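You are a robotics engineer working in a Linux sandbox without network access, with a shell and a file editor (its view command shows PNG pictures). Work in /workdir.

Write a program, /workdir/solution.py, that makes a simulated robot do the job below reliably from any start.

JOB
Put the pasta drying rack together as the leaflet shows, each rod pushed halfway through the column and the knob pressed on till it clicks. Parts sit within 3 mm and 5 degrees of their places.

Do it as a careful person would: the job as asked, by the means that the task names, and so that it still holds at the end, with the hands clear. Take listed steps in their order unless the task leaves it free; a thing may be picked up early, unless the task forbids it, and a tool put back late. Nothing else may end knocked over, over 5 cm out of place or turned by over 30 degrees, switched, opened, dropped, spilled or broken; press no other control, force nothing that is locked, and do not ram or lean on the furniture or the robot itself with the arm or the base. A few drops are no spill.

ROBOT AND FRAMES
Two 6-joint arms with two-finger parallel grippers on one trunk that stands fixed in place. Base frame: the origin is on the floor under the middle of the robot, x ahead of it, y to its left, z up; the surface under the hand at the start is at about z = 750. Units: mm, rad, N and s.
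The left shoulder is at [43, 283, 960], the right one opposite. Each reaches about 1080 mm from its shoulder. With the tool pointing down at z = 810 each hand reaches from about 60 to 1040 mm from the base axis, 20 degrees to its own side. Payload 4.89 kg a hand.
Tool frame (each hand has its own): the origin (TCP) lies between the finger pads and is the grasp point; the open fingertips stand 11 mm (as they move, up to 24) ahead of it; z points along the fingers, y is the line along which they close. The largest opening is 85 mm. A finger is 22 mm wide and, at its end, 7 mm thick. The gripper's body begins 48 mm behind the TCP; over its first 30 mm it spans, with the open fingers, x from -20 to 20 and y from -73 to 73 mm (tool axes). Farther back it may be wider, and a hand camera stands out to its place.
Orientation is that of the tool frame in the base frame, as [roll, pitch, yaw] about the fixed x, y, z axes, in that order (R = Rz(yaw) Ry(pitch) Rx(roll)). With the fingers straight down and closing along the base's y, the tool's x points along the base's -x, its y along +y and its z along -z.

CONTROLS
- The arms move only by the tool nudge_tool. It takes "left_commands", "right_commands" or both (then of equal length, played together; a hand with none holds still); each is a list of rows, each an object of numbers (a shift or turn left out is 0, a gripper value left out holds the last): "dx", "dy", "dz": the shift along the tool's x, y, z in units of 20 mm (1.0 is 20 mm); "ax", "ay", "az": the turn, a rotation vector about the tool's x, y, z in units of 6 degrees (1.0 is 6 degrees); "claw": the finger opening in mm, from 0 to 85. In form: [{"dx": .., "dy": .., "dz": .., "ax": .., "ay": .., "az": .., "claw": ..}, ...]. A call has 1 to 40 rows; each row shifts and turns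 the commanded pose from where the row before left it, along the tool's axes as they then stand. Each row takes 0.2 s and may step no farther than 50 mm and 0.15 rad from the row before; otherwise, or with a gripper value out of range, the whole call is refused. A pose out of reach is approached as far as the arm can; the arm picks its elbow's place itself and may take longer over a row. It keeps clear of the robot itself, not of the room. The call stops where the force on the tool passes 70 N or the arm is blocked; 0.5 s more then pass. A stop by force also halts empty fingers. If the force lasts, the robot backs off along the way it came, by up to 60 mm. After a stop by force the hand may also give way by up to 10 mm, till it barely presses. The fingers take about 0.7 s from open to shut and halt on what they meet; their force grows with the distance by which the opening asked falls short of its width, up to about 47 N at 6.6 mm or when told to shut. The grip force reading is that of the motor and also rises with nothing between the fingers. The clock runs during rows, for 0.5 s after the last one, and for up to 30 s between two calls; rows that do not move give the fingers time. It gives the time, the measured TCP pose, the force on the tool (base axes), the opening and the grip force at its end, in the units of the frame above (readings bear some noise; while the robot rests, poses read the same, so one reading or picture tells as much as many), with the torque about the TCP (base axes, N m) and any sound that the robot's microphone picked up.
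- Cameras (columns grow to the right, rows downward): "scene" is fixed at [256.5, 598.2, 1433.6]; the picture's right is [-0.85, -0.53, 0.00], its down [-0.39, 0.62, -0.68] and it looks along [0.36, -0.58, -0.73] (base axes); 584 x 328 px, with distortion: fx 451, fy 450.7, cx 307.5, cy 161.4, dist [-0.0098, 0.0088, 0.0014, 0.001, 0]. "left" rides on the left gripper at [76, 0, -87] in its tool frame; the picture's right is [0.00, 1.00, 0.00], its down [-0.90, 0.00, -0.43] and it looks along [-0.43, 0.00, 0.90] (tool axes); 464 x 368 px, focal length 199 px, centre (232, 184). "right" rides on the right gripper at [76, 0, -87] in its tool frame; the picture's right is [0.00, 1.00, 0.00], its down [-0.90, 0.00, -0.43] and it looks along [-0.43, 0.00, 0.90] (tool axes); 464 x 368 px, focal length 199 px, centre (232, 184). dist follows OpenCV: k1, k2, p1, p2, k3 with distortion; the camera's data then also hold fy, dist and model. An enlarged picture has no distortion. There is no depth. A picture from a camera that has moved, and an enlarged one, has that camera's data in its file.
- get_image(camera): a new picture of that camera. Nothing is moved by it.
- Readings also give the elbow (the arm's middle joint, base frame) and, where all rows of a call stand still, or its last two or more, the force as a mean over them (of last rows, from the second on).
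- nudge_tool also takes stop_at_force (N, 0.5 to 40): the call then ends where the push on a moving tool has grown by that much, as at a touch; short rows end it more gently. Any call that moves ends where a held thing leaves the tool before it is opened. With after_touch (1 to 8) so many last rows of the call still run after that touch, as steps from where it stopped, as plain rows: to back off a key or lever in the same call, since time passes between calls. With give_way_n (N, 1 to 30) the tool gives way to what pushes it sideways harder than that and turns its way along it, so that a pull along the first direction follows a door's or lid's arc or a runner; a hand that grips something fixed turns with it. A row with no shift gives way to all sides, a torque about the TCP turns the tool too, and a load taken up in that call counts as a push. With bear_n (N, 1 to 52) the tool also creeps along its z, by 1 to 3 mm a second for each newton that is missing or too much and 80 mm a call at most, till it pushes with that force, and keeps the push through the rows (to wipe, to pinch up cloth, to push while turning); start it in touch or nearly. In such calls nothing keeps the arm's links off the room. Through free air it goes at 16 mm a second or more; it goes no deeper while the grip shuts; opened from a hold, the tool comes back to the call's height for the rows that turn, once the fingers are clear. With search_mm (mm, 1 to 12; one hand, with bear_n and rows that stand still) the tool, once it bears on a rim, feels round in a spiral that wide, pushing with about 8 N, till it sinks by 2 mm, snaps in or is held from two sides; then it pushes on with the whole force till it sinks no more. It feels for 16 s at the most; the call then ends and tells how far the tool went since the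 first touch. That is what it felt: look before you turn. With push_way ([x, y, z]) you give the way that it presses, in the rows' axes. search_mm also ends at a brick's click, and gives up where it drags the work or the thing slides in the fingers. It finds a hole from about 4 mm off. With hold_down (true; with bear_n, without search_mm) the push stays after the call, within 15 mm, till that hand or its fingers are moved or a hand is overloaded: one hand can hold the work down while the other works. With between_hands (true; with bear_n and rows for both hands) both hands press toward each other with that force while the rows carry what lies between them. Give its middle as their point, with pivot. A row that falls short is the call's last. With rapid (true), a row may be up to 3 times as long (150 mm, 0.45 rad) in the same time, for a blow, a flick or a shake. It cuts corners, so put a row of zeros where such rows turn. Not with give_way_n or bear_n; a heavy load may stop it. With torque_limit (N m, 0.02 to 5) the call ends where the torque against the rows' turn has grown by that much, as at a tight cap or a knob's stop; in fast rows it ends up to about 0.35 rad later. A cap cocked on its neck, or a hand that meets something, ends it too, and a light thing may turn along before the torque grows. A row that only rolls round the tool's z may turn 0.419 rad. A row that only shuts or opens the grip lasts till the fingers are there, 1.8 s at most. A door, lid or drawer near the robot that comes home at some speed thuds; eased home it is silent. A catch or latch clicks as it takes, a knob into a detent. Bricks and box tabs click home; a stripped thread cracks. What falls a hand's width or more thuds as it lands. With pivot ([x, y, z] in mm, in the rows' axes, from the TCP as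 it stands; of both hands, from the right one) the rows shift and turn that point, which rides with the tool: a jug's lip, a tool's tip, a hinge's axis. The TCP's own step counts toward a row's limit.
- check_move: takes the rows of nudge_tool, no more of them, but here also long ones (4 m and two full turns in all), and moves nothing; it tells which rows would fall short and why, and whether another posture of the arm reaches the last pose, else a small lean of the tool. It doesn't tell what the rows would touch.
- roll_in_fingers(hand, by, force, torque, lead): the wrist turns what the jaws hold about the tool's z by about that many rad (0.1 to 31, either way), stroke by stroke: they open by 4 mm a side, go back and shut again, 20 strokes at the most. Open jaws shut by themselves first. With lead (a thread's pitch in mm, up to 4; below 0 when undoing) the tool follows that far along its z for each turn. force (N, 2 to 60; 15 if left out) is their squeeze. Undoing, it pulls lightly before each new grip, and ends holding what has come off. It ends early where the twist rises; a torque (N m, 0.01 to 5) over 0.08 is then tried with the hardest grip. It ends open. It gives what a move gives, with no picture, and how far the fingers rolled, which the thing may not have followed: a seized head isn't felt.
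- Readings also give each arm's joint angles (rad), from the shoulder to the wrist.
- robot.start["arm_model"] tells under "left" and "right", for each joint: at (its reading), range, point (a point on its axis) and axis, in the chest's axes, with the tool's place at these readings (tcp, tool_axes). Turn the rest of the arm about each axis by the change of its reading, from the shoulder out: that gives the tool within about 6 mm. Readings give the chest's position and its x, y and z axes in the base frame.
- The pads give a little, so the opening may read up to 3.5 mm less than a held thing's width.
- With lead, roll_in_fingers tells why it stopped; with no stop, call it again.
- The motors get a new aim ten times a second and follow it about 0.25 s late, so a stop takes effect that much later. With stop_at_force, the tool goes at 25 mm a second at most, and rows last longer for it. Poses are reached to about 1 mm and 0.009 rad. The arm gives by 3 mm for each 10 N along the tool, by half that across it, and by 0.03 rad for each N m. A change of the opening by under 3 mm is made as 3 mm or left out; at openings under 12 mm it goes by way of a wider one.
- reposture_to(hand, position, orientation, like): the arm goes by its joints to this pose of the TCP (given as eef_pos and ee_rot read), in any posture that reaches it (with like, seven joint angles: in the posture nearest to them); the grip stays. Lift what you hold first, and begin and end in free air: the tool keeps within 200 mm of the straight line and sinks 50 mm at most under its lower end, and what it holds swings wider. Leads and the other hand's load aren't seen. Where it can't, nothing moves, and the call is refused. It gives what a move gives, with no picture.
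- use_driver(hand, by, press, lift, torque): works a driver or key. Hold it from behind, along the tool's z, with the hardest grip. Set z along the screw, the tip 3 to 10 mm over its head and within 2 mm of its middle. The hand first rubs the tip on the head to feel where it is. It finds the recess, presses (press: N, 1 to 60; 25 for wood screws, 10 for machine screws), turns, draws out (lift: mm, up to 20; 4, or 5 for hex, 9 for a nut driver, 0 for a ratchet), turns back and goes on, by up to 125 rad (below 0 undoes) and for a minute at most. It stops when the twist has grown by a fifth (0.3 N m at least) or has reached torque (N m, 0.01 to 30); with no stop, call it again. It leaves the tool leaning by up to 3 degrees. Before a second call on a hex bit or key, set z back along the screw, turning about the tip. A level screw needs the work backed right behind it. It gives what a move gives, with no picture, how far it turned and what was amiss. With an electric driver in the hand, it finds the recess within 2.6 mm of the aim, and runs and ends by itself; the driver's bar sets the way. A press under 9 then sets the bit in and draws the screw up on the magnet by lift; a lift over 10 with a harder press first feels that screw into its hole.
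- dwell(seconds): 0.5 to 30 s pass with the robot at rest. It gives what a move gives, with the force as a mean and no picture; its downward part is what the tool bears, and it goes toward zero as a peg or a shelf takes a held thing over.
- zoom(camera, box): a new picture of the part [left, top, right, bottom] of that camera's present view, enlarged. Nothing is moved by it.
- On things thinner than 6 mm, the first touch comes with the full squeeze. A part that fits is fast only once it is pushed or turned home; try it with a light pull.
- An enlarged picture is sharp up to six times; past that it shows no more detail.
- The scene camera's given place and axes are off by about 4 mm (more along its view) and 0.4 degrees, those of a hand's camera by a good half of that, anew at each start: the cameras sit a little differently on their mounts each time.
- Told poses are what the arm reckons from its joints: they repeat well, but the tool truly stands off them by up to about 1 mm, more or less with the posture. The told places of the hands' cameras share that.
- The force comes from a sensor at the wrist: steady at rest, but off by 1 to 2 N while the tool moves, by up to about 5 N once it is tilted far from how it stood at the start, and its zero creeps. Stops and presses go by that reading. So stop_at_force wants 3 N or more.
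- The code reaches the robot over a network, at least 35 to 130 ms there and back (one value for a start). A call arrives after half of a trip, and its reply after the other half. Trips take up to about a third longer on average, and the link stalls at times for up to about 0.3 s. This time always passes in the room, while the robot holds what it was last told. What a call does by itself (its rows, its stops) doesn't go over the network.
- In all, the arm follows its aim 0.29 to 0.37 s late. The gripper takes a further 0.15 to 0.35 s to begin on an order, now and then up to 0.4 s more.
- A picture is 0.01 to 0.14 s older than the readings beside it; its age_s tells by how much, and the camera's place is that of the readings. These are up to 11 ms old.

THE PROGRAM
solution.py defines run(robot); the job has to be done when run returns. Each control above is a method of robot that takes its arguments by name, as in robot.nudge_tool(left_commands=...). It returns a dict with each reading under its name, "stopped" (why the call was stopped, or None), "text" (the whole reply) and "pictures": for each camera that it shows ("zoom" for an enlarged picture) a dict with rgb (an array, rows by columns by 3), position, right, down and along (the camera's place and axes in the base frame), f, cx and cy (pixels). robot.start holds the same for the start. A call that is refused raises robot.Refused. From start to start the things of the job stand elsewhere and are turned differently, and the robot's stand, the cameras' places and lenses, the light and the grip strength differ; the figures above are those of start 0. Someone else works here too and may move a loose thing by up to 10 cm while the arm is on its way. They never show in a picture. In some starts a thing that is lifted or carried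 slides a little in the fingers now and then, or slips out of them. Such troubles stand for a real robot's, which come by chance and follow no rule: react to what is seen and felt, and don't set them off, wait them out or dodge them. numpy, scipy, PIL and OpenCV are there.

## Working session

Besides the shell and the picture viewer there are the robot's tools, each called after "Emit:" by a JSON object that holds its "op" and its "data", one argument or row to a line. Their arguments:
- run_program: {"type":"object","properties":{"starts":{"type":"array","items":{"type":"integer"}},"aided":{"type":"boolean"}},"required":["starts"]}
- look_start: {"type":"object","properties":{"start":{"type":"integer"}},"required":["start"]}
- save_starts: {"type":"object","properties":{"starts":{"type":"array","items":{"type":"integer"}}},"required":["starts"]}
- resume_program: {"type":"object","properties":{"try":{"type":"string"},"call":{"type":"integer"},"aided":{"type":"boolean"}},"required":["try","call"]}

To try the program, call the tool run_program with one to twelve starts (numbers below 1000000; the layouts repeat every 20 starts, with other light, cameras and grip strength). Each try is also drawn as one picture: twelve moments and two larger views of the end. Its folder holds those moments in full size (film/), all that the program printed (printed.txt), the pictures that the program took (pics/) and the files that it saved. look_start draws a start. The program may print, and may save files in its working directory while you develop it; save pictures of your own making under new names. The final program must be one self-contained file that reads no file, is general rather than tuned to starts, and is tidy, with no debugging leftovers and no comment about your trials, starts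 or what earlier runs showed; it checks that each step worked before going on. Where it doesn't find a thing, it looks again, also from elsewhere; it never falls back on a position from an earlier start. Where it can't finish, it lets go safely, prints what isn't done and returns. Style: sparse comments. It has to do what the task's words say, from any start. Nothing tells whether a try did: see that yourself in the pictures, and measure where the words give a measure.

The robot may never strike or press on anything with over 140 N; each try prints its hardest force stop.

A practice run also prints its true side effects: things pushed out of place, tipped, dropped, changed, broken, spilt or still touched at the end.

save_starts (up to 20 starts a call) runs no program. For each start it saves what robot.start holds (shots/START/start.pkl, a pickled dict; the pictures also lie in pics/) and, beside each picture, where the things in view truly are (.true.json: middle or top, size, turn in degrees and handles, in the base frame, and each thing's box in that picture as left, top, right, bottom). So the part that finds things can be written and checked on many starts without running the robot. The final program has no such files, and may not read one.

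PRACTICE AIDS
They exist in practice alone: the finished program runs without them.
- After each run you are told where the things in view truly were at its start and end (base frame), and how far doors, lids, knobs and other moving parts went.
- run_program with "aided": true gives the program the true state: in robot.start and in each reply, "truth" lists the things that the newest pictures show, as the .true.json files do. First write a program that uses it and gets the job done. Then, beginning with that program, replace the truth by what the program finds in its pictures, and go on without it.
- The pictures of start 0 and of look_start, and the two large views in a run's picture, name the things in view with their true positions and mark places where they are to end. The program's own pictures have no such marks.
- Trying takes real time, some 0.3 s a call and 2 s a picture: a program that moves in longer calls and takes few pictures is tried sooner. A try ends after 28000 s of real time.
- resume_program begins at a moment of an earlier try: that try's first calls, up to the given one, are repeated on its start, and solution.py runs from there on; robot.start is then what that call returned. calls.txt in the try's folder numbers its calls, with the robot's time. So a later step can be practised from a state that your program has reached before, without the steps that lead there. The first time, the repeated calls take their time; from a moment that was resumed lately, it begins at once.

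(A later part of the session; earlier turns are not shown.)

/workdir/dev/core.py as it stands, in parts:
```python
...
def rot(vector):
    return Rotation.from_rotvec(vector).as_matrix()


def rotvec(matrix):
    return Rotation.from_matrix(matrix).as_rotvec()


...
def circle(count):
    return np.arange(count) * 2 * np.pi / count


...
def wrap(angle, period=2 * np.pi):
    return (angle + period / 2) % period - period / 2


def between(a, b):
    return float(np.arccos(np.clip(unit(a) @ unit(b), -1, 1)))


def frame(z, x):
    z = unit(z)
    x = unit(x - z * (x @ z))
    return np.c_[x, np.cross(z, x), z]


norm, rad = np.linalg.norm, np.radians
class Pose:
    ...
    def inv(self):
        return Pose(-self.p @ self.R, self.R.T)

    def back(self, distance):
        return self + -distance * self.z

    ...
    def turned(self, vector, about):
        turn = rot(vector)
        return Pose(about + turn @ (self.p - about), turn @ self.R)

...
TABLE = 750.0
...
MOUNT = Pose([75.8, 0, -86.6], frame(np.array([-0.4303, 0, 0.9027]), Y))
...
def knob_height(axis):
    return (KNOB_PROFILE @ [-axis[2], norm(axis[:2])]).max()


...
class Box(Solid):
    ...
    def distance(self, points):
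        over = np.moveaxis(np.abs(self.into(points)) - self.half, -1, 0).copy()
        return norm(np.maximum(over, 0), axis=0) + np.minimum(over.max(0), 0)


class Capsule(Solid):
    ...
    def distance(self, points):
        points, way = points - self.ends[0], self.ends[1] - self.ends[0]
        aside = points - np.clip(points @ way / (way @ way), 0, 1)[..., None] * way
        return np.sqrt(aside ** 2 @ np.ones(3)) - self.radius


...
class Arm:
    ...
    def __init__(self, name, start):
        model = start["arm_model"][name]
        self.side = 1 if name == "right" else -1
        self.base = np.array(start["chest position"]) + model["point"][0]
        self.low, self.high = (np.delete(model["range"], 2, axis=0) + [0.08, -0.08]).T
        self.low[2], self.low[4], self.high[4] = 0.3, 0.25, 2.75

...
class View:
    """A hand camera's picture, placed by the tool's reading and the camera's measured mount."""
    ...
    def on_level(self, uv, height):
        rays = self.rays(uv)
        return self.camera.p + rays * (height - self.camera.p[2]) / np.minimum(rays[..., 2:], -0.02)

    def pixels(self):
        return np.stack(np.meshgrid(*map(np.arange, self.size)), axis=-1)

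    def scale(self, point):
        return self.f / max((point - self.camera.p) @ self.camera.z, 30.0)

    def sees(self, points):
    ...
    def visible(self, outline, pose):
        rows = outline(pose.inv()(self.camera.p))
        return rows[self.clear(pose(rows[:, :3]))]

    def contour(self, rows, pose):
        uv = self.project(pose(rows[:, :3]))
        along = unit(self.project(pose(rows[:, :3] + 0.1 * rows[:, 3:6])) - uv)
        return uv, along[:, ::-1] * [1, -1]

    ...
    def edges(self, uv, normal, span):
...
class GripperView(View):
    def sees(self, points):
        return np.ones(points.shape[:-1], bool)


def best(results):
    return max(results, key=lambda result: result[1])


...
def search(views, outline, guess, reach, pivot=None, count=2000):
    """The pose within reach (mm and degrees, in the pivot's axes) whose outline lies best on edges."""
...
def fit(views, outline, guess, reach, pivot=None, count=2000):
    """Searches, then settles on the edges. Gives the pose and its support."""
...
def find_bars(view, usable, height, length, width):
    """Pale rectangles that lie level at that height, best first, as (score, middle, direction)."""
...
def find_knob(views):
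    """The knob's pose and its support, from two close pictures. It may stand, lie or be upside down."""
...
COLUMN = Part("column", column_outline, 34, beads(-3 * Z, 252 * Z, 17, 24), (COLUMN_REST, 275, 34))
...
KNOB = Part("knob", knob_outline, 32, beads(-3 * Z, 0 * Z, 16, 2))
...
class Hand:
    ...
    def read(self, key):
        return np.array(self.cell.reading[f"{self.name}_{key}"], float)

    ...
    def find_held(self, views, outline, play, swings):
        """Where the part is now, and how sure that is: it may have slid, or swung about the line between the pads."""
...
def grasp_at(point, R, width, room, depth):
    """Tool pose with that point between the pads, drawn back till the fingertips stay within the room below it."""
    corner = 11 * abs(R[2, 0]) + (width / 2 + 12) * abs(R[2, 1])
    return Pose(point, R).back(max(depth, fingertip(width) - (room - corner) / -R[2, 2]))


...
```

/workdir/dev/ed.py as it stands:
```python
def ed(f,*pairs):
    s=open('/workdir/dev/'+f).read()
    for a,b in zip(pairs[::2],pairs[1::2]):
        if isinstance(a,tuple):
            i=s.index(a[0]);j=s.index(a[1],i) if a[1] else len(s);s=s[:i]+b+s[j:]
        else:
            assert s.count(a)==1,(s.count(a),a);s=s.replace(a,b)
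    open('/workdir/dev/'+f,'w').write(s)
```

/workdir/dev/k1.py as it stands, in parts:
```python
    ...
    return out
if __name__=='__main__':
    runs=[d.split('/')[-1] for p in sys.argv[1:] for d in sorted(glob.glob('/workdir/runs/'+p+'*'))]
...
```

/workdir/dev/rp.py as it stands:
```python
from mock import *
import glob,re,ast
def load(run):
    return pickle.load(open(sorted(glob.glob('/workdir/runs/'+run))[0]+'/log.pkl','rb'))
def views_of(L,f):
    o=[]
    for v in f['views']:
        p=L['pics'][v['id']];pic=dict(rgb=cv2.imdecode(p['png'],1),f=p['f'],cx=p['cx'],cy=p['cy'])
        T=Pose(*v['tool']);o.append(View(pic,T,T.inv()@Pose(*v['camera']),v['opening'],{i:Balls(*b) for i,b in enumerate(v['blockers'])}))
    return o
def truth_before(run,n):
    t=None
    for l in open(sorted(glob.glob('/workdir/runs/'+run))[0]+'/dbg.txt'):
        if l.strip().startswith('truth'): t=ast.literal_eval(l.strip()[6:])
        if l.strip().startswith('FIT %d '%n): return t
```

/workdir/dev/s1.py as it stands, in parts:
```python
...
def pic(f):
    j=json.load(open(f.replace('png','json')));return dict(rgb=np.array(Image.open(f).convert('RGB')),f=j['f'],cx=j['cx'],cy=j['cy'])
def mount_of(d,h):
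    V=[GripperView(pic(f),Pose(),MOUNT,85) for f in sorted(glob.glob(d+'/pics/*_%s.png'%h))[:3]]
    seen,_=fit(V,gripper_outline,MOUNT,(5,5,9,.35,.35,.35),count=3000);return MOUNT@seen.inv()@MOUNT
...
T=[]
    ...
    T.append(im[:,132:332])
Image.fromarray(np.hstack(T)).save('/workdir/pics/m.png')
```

View /workdir/pics/a.png

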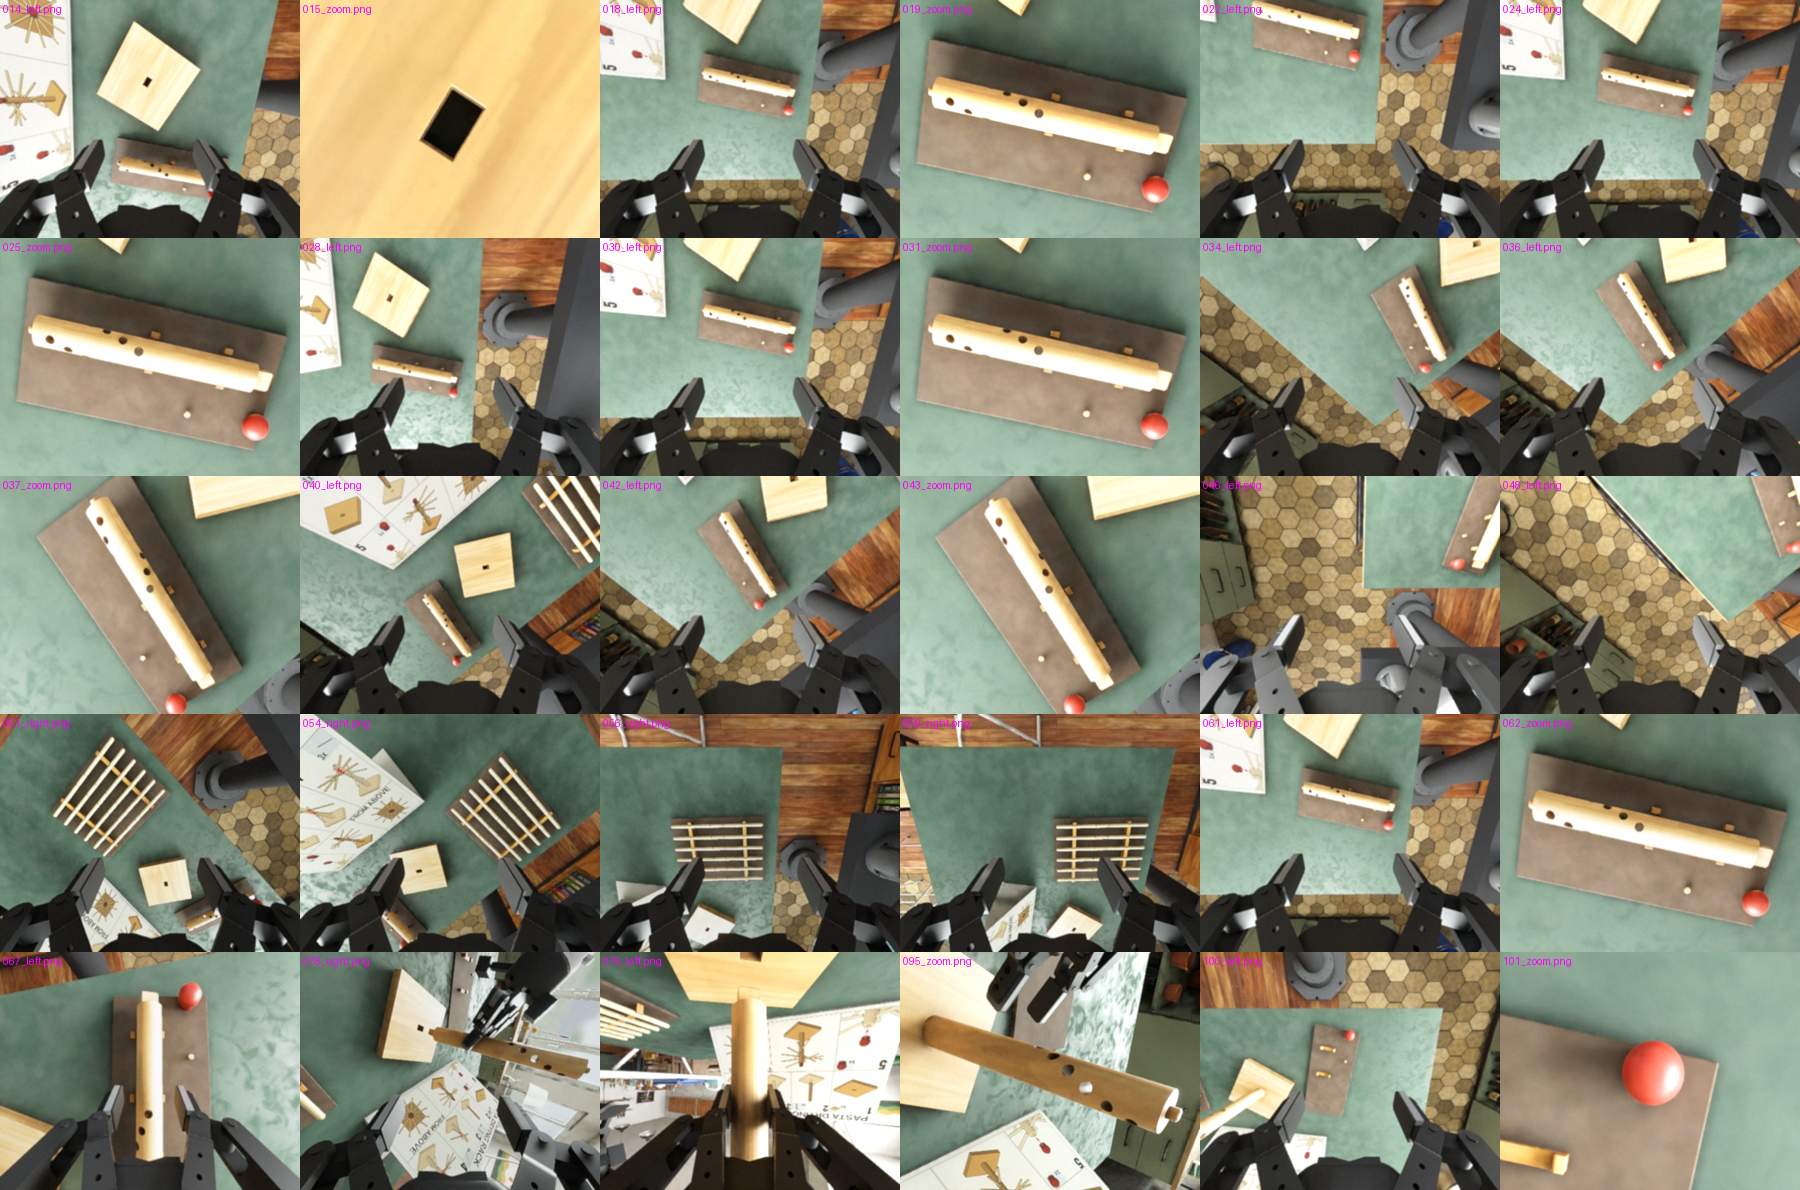

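View /workdir/pics/b.png

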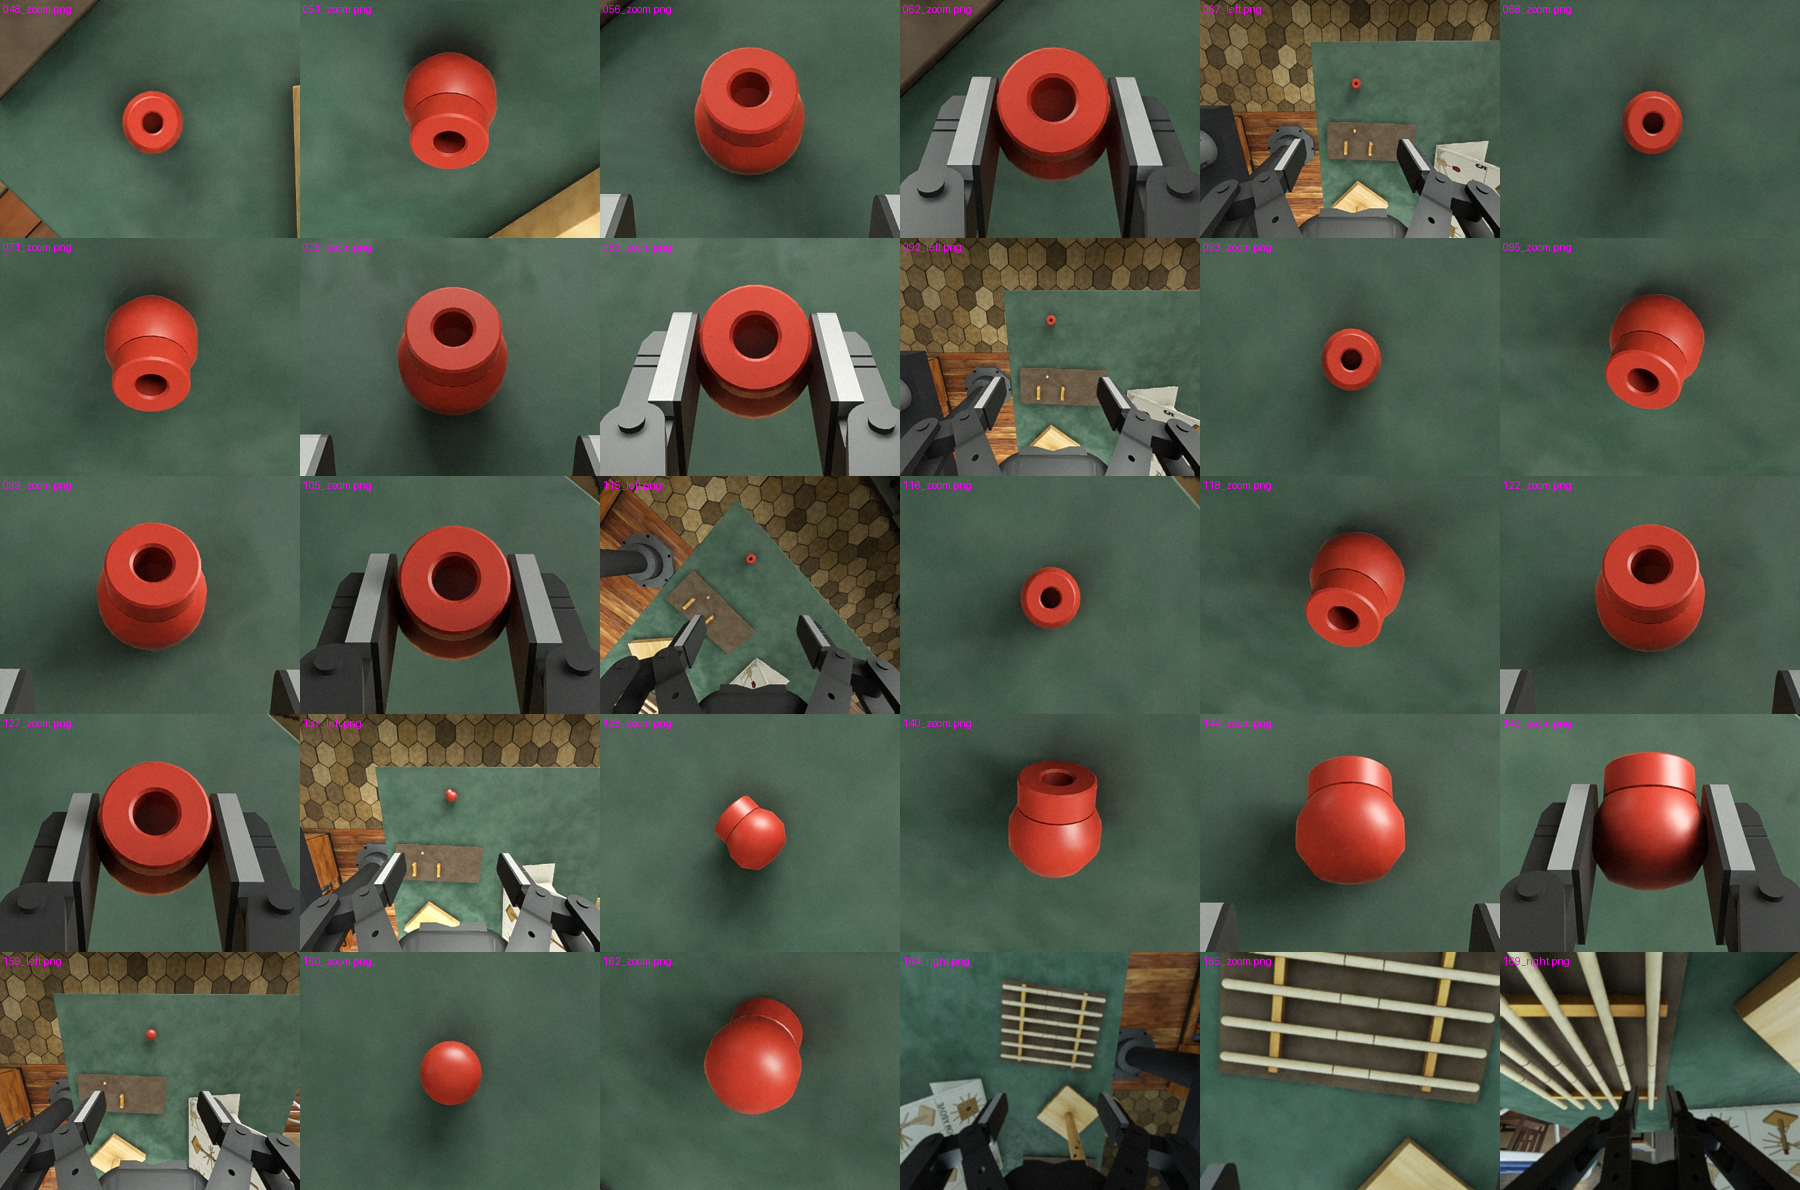

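View /workdir/pics/c.png

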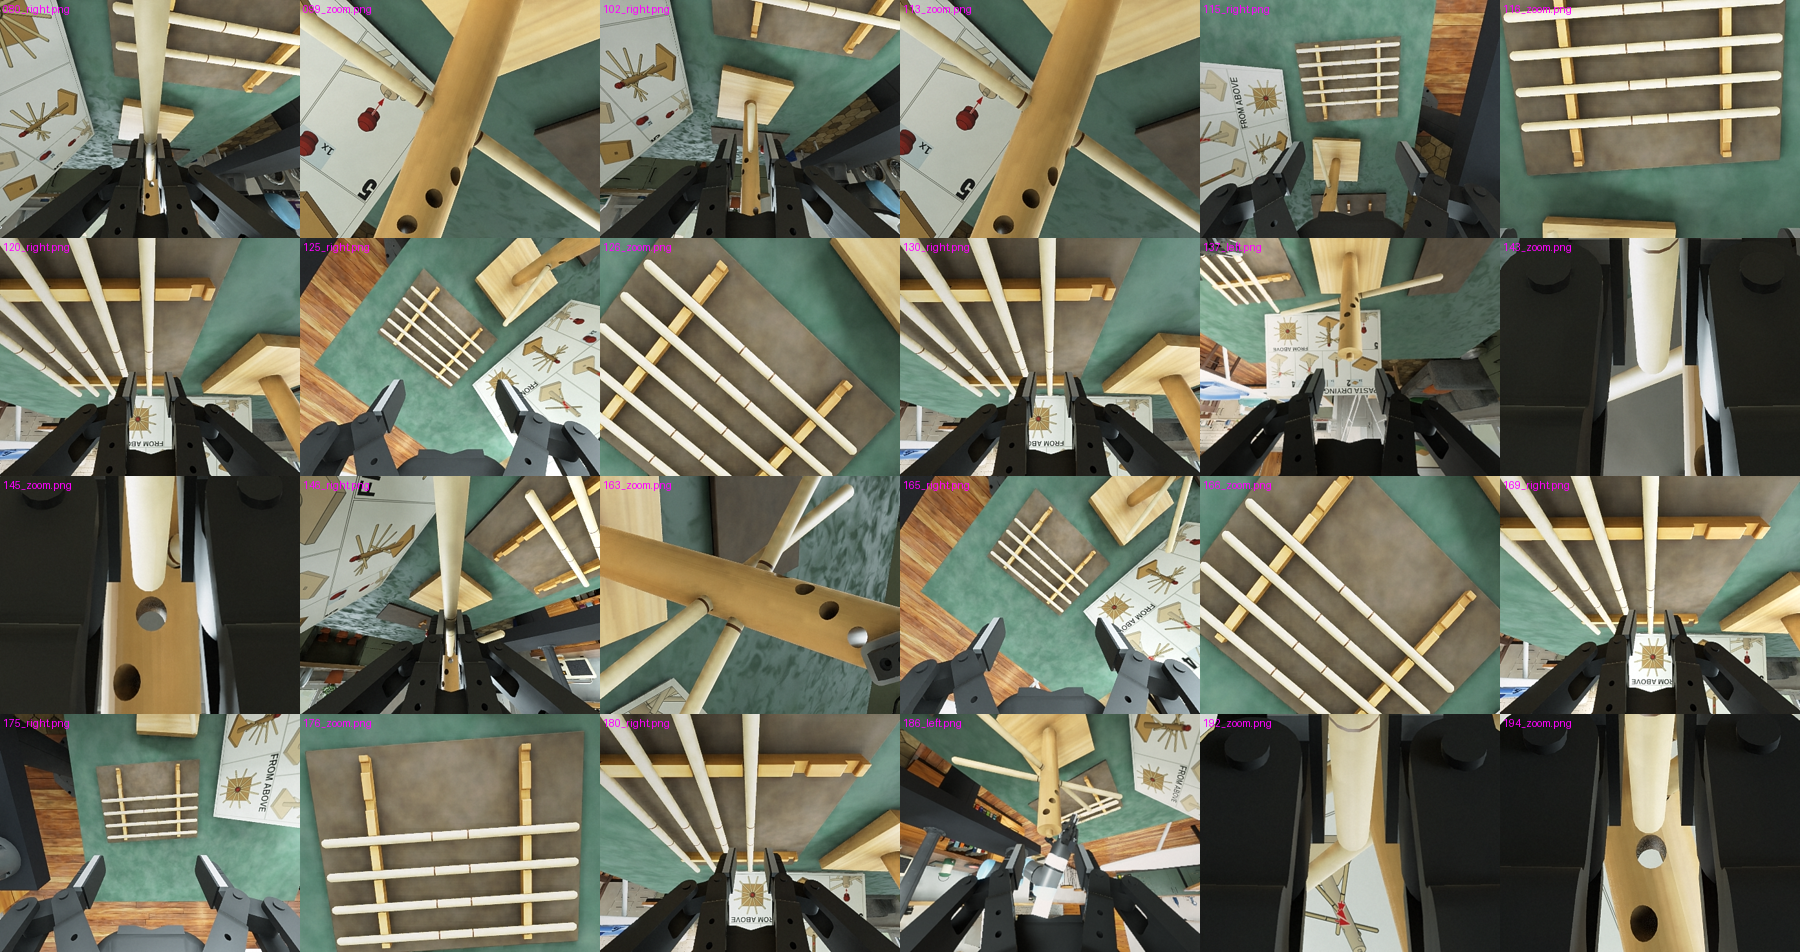

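View /workdir/pics/d.png

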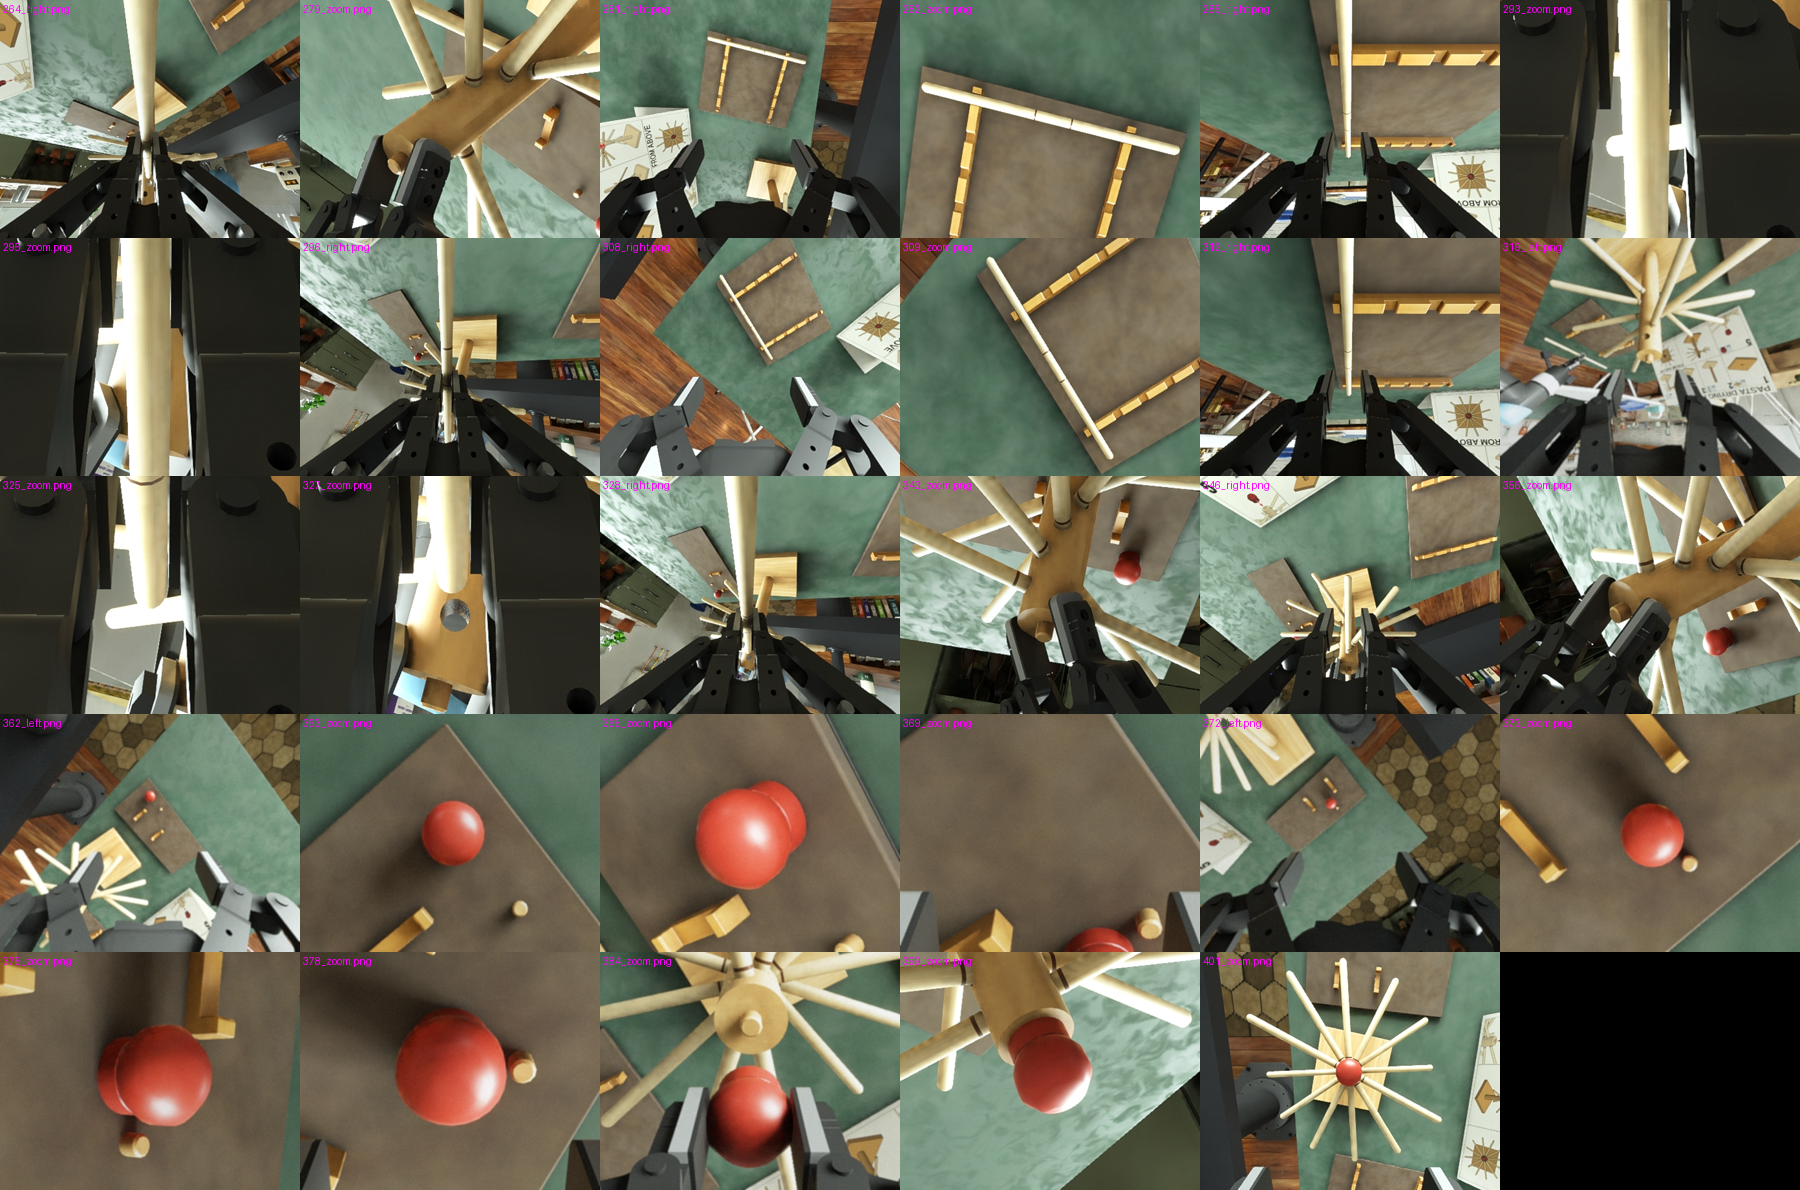

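```bash
cd /workdir/dev; cat > s4.py <<'EOF'
exec(open('s1.py').read().split('HELD=')[0])
import types
def vw(d,n,m,op=85):
    f=glob.glob(d+'/pics/%03d_*.png'%n)[0];j=json.load(open(f.replace('png','json')));C=Pose(j['position'],frame(np.array(j['along']),np.array(j['right'])))
    return View(pic(f),C@MOUNT.inv(),m,op)
def draw(v,o,P):
    im=v.rgb.astype(np.uint8).copy();rows=v.visible(o,P);uv,nm=v.contour(rows,P);fd,seen=v.edges(uv,nm,2.);hit=seen&(norm(fd-uv,axis=1)<max(1.2,.5*v.scale(P.p)))
    im=cv2.resize(im,None,fx=2,fy=2)
    for u,h in zip(uv,hit): cv2.circle(im,(int(2*u[0]+1),int(2*u[1]+1)),1,(0,80,255) if h else (255,0,255),-1)
    return im
if __name__=='__main__':
    d='/workdir/runs/038_start102';m=mount_of(d,'left');T=[]
    for n in (18,24,30,36,42,61):
        view=vw(d,n,m);views=[vw(d,n+1,m)]
        g=view.on_level(view.pixels(),775);us=view.sees(g)&(norm(g-[635,165,775],axis=-1)<220)
        s,mid,way=find_bars(view,us,*COLUMN.bar)[0];rough=Pose(mid,frame(way,Z))
        guesses = [rough.turned(Z * flip, rough.p).back(125) for flip in (0, np.pi)]
        shafts = [fit(views, shaft_outline, guess, (25, 10, 25, 4, 0, 0), rough) for guess in guesses]
        results=[]
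        for shaft, _ in shafts:
            rolls = [shaft @ Pose(R=rot(Z * roll)) for roll in circle(18) / 2]
            column, sc = best(search(views, column_outline, roll, (0, 0, 12, 0, 0, 5), count=80) for roll in rolls)
            results.append((*fit(views, column_outline, column, (1, 1, 2, 0, 0, 6)),sc))
        print(n,mid.round(),[(p.p.round(1).tolist(),round(q,2)) for p,q in shafts],[(p.p.round(1).tolist(),round(q,2),round(float(sc),2)) for p,q,sc in results])
        if n in(18,36):T.append(draw(views[0],column_outline,best(results)[0]))
    Image.fromarray(np.hstack(T)).save('/workdir/pics/m.png')
    d='/workdir/runs/038_start107';m=mount_of(d,'left')
    for a,b,c,e in ((48,51,56,62),(68,71,75,81),(93,95,99,105),(116,118,122,127),(138,140,144,149)):
        K,q=find_knob([vw(d,a,m),vw(d,b,m)]);ap=vw(d,c,m,50);cl=vw(d,e,m,31)
        held=ap.tool.back(-60).inv()@K
        h=types.SimpleNamespace(pose=cl.tool,held=held)
        P,q2=Hand.find_held(h,[cl],knob_outline,2,[-12,0,12])
        print(a,K.p.round(1),'tilt %.0f q %.2f'%(np.degrees(between(K.z,Z)),q),'lean %.0f'%np.degrees(between(cl.tool.z,-Z)),'held: swing %.0f q %.2f'%(np.degrees(rotvec(P.R@(cl.tool@held).R.T)@cl.tool.y),q2),(cl.tool.inv()@P).p.round(1),held.p.round(1))
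EOF
python3 s4.py
```

```text
18 [634. 166. 783.] [([764.2, 137.0, 798.4], 0.49), ([510.9, 191.0, 795.7], 0.57)] [([764.2, 137.0, 798.5], 0.2, 0.6), ([511.0, 191.0, 795.5], 0.34, 0.71)]
24 [634. 166. 783.] [([763.2, 137.1, 797.2], 0.34), ([515.0, 190.5, 783.1], 0.79)] [([763.3, 137.1, 797.2], 0.14, 0.59), ([515.0, 190.5, 783.1], 0.7, 0.89)]
30 [634. 167. 783.] [([763.8, 137.2, 797.8], 0.47), ([511.3, 191.1, 793.7], 0.6)] [([763.8, 137.2, 797.8], 0.2, 0.6), ([511.5, 191.0, 793.6], 0.4, 0.75)]
36 [636. 168. 783.] [([763.5, 137.9, 798.6], 0.51), ([510.1, 192.1, 795.1], 0.53)] [([763.5, 137.9, 798.6], 0.2, 0.6), ([512.6, 191.6, 795.0], 0.31, 0.71)]
42 [636. 168. 783.] [([769.1, 136.8, 783.0], 0.53), ([510.1, 192.1, 795.6], 0.51)] [([769.1, 136.8, 783.0], 0.23, 0.57), ([510.2, 192.0, 795.5], 0.35, 0.71)]
61 [635. 168. 783.] [([769.7, 135.9, 782.9], 0.57), ([515.4, 190.3, 782.8], 0.85)] [([769.7, 135.9, 782.9], 0.25, 0.59), ([515.4, 190.3, 782.8], 0.69, 0.91)]
48 [553.5 278.8 762.9] tilt 180 q 0.99 lean 50 held: swing 2 q 0.96 [ 1.1  0.1 16.8] [ 1.6 -0.5 16.8]Traceback (most recent call last):
  File "/workdir/dev/s4.py", line 29, in <module>
    K,q=find_knob([vw(d,a,m),vw(d,b,m)]);ap=vw(d,c,m,50);cl=vw(d,e,m,31)
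                                                            ~~^^^^^^^^^^
  File "/workdir/dev/s4.py", line 4, in vw
    f=glob.glob(d+'/pics/%03d_*.png'%n)[0];j=json.load(open(f.replace('png','json')));C=Pose(j['position'],frame(np.array(j['along']),np.array(j['right'])))
      ~~~~~~~~~~~~~~~~~~~~~~~~~~~~~~~~~^^^
IndexError: list index out of range
```

View /workdir/pics/m.png

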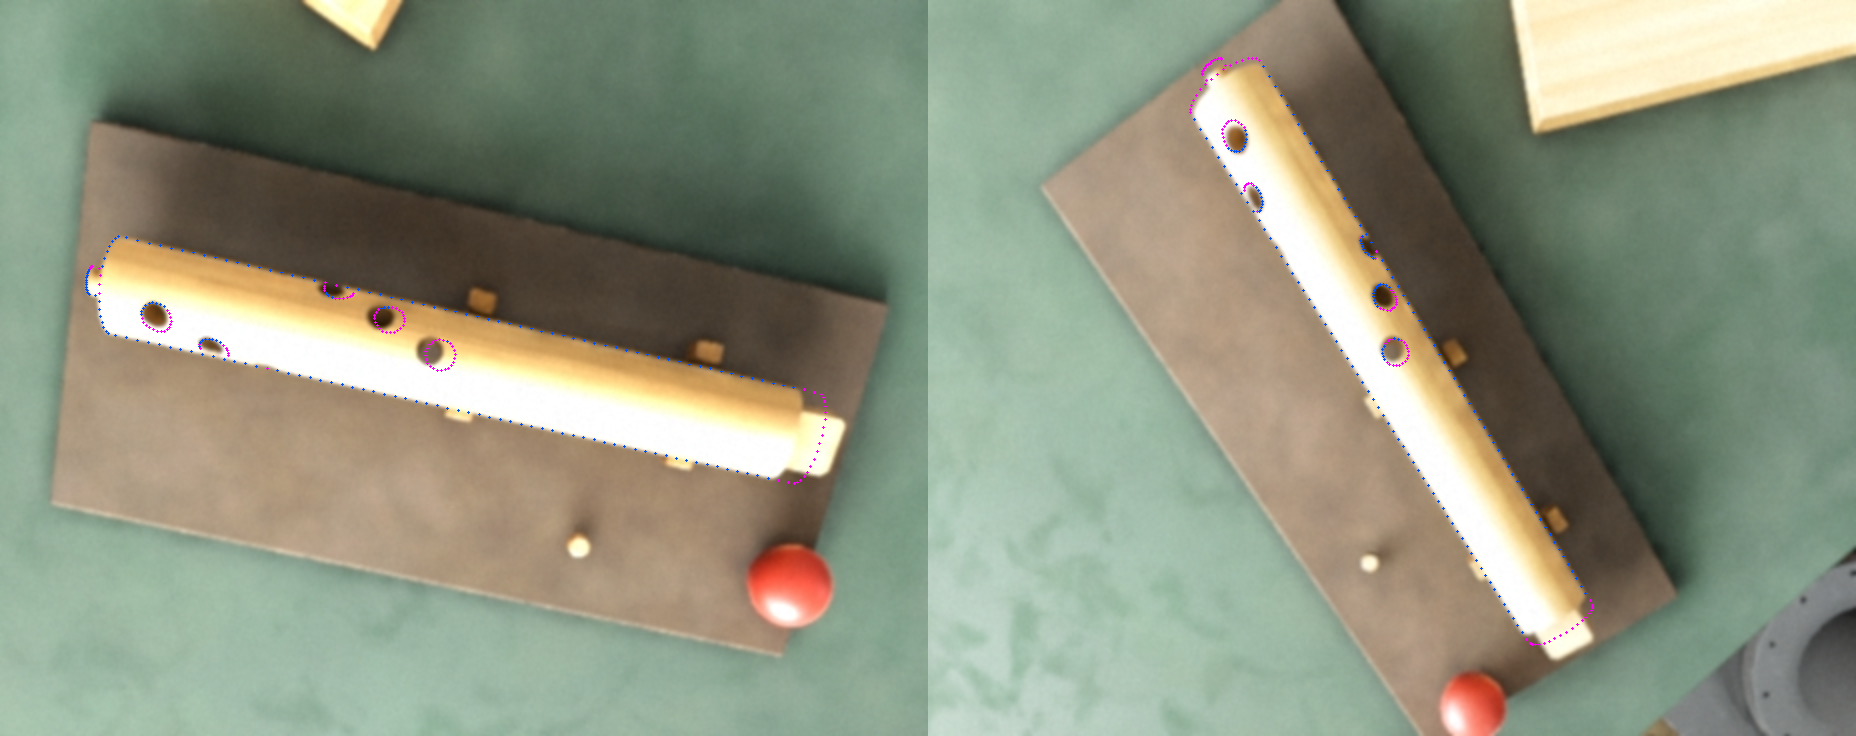

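```bash
cd /workdir/dev; ls ../runs/038_start107/pics | grep png | sed -n '17,42p' | tr '\n' ' '; echo
python3 - <<'EOF'
from ed import ed
ed('s4.py','shafts = [fit(views, shaft_outline, guess, (25, 10, 25, 4, 0, 0), rough) for guess in guesses]','shafts = [best(fit(views, shaft_outline, guess, (up, 10, 25, 4, 0, 0), rough) for up in (3,25)) for guess in guesses]',
"    for a,b,c,e in ((48,51,56,62),(68,71,75,81),(93,95,99,105),(116,118,122,127),(138,140,144,149)):",
"    N=[int(f.split('/')[-1][:3]) for f in sorted(glob.glob(d+'/pics/*.png'))][16:41]\n    for a,b,c,e,_ in np.reshape(N,(5,5)):")
EOF
python3 s4.py; sed -n '40,112p' ../runs/038_start107/calls.txt | awk '{printf "%s:%s:%s ",$1,$2,substr($4,1,1)}'
```

```text
048_zoom.png 051_zoom.png 056_zoom.png 062_zoom.png 067_left.png 068_zoom.png 071_zoom.png 075_zoom.png 082_zoom.png 092_left.png 093_zoom.png 095_zoom.png 099_zoom.png 105_zoom.png 115_left.png 116_zoom.png 118_zoom.png 122_zoom.png 127_zoom.png 137_left.png 138_zoom.png 140_zoom.png 144_zoom.png 149_zoom.png 159_left.png 160_zoom.png 
18 [634. 166. 783.] [([769.8, 136.2, 783.1], 0.54), ([510.9, 191.0, 795.7], 0.57)] [([769.9, 136.2, 783.1], 0.31, 0.57), ([511.0, 191.0, 795.5], 0.34, 0.71)]
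24 [634. 166. 783.] [([769.3, 136.1, 783.3], 0.58), ([515.0, 190.5, 783.1], 0.79)] [([769.3, 136.1, 783.3], 0.25, 0.58), ([515.0, 190.5, 783.1], 0.71, 0.89)]
30 [634. 167. 783.] [([769.5, 136.3, 783.1], 0.51), ([515.2, 190.5, 783.0], 0.77)] [([769.5, 136.3, 783.1], 0.21, 0.58), ([515.2, 190.5, 783.1], 0.71, 0.89)]
36 [636. 168. 783.] [([769.1, 136.9, 783.4], 0.53), ([513.5, 191.3, 786.3], 0.53)] [([769.1, 136.9, 783.4], 0.21, 0.58), ([513.6, 191.4, 786.4], 0.52, 0.85)]
42 [636. 168. 783.] [([769.1, 136.8, 783.0], 0.53), ([513.2, 191.2, 786.7], 0.53)] [([769.2, 136.8, 783.0], 0.23, 0.57), ([513.3, 191.3, 786.9], 0.51, 0.84)]
61 [635. 168. 783.] [([769.7, 136.0, 782.9], 0.57), ([515.4, 190.3, 782.8], 0.85)] [([769.7, 136.0, 782.9], 0.26, 0.59), ([515.4, 190.3, 782.8], 0.69, 0.91)]
48 [553.5 278.8 762.9] tilt 180 q 0.99 lean 50 held: swing 2 q 0.96 [ 1.1  0.1 16.8] [ 1.6 -0.5 16.8]
68 [609.5 625.1 763.3] tilt 180 q 0.99 lean 50 held: swing 2 q 0.95 [ 0.5 -0.1 17.2] [ 0.9  0.2 18.2]
93 [620.  657.7 763.1] tilt 179 q 0.98 lean 50 held: swing 3 q 0.98 [ 0.5  0.1 17.2] [ 0.2  0.4 17.5]
116 [620.  657.8 763.1] tilt 179 q 0.99 lean 50 held: swing 3 q 0.98 [ 1.1  0.  17.6] [-0.5 -0.4 18.3]
138 [712.2 659.6 766.3] tilt 78 q 0.93 lean 40 held: swing 2 q 0.97 [-1.3  0.1 14.4] [ 0.9 -0.3 13.7]
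40:96.8:n 41:102.5:n 42:102.6:z 43:104.4:n 44:107.1:n 45:109.1:n 46:111.7:n 47:111.8:z 48:118.2:n 49:121.9:n 50:124.1:n 51:124.2:g 52:124.4:z 53:127.8:n 54:127.9:z 55:133.0:n 56:138.3:n 57:138.4:z 58:140.2:n 59:143.2:n 60:145.2:n 61:147.8:n 62:147.9:z 63:151.9:n 64:154.7:n 65:157.0:n 66:158.8:n 67:160.9:n 68:166.0:n 69:168.0:n 70:168.1:g 71:168.2:z 72:172.2:n 73:172.3:z 74:177.4:n 75:182.7:n 76:182.8:z 77:184.6:n 78:187.3:n 79:189.3:n 80:191.9:n 81:192.0:z 82:195.0:n 83:197.8:n 84:200.1:n 85:201.9:n 86:204.1:n 87:208.0:n 88:210.0:n 89:210.1:g 90:210.3:z 91:213.8:n 92:213.9:z 93:219.0:n 94:224.2:n 95:224.3:z 96:226.1:n 97:229.1:n 98:231.1:n 99:233.7:n 100:233.8:z 101:242.0:n 102:244.8:n 103:247.2:n 104:249.0:n 105:251.4:n 106:256.6:n 107:258.5:n 108:258.6:g 109:258.8:z 110:262.8:n 111:262.9:z 112:267.8:n 
```

```bash
cd /workdir/dev; cat mock.py | head -40; cat > s5.py <<'EOF'
from rp import *
table=Box(Pose([850, 0, TABLE - 100]), [600, 900, 100])
for sign in (1,-1):
  for swing in (-3,0,2,3):
    R=frame(-Z,X)@rot(Y*sign*rad(50)); knob=Pose([600,400,764],frame(-Z,X)); g=grasp_at(knob.p,R,32,12,9)
    held=g.inv()@knob.turned(rad(swing)*g.y,knob.p);o=[]
    for t in rad([80,-80,90,-90,100,-100]):
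        lean=wrap(np.arctan2(held.z[0], -held.z[2]) - t)
        if abs(lean)<rad(68):
            R=frame(-Z,X)@rot(Y*lean)@held.R;tool=Pose(np.array([600,400,750])+knob_height(R[:,2])*Z,R)@held.inv()+Z
            s=KNOB.open_jaws;o.append((round(np.degrees(t)),round(np.degrees(lean)),round(float((table.distance(tool(s[:,:3])[None])-1.15*s[:,3]).min()),1)))
    print('camera %s at grasp'%('up' if g.x[2]>0 else 'down'),'swing',swing,o)
EOF
python3 s5.py
```

```text
"""kinematic mock: no physics, no pictures"""
import pickle,json,time,sys
exec(open('/workdir/dev/core.py').read())
np.set_printoptions(suppress=True,linewidth=190,precision=2)
def layout(s):
    th={}
    for ss in (s,s+20):
      for c in('scene','left','right'):
        for x in json.load(open(f'/workdir/shots/{ss}/pics/000_{c}.true.json'))['things']: th.setdefault(x['name'],{})[tuple(x['centre'])]=x
    return {k:list(v.values()) for k,v in th.items()}
class Mock:
    class Refused(Exception): pass
    def __init__(s,n=0):
        s.start=pickle.load(open(f'/workdir/shots/{n}/start.pkl','rb'));s.l=dict(s.start);s.arms={h:Arm(h,s.start) for h in('left','right')};s.rows=0
    def nudge_tool(s,**k):
        h='left' if 'left_commands' in k else 'right';l=s.l=dict(s.l)
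        P=Pose(l[h+'_eef_pos'],Rotation.from_euler('xyz',l[h+'_ee_rot']).as_matrix())
        assert 1<=len(k[h+'_commands'])<=40
        for r in k[h+'_commands']:
            v=np.array([r.get(n,0) for n in('dx','dy','dz','ax','ay','az')])*np.r_[20,20,20,rad([6,6,6])]
            assert norm(v[:3])<=50 and norm(v[3:])<=.15,v
            P=P.nudged(v);s.rows+=1
            if 'claw' in r: l[h+'_grip_width']=r['claw'] or s.width(h,P)
        l[h+'_eef_pos']=P.p;l[h+'_ee_rot']=Rotation.from_matrix(P.R).as_euler('xyz')
        q=s.arms[h].solve(P);assert q is not None,'unreachable';l[h+'_joint angles']=np.insert(q,2,0)
        return l
def leaflet_into(job,c,yaw):
    job.leaflet=Pose([*c[:2],TABLE],rot(Z*yaw))@Pose([-92,0,0])
    sheet = job.leaflet @ Pose(LEAFLET_SLOPE / 2, frame(LEAFLET_SLOPE, X))
    job.things["leaflet"] = Box(sheet, [6, LEAFLET_HALF + 6, norm(LEAFLET_SLOPE) / 2 + 3])
    job.things["leaflet base"] = Box(job.leaflet @ Pose(97 * X), [100, LEAFLET_HALF + 6, 4])
camera up at grasp swing -3 [(-80, -47, 7.8), (-90, -37, 8.5), (-100, -27, 9.9)]
camera up at grasp swing 0 [(-80, -50, 3.5), (-90, -40, 8.2), (-100, -30, 9.6)]
camera up at grasp swing 2 [(-80, -52, -1.6), (-90, -42, 8.0), (-100, -32, 9.4)]
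camera up at grasp swing 3 [(-80, -53, -4.1), (-90, -43, 7.9), (-100, -33, 9.3)]
camera down at grasp swing -3 [(80, 53, 7.3), (90, 43, 7.9), (100, 33, 9.3)]
camera down at grasp swing 0 [(80, 50, 7.5), (90, 40, 8.2), (100, 30, 9.6)]
camera down at grasp swing 2 [(80, 48, 7.7), (90, 38, 8.4), (100, 28, 9.8)]
camera down at grasp swing 3 [(80, 47, 7.8), (90, 37, 8.5), (100, 27, 9.9)]
```

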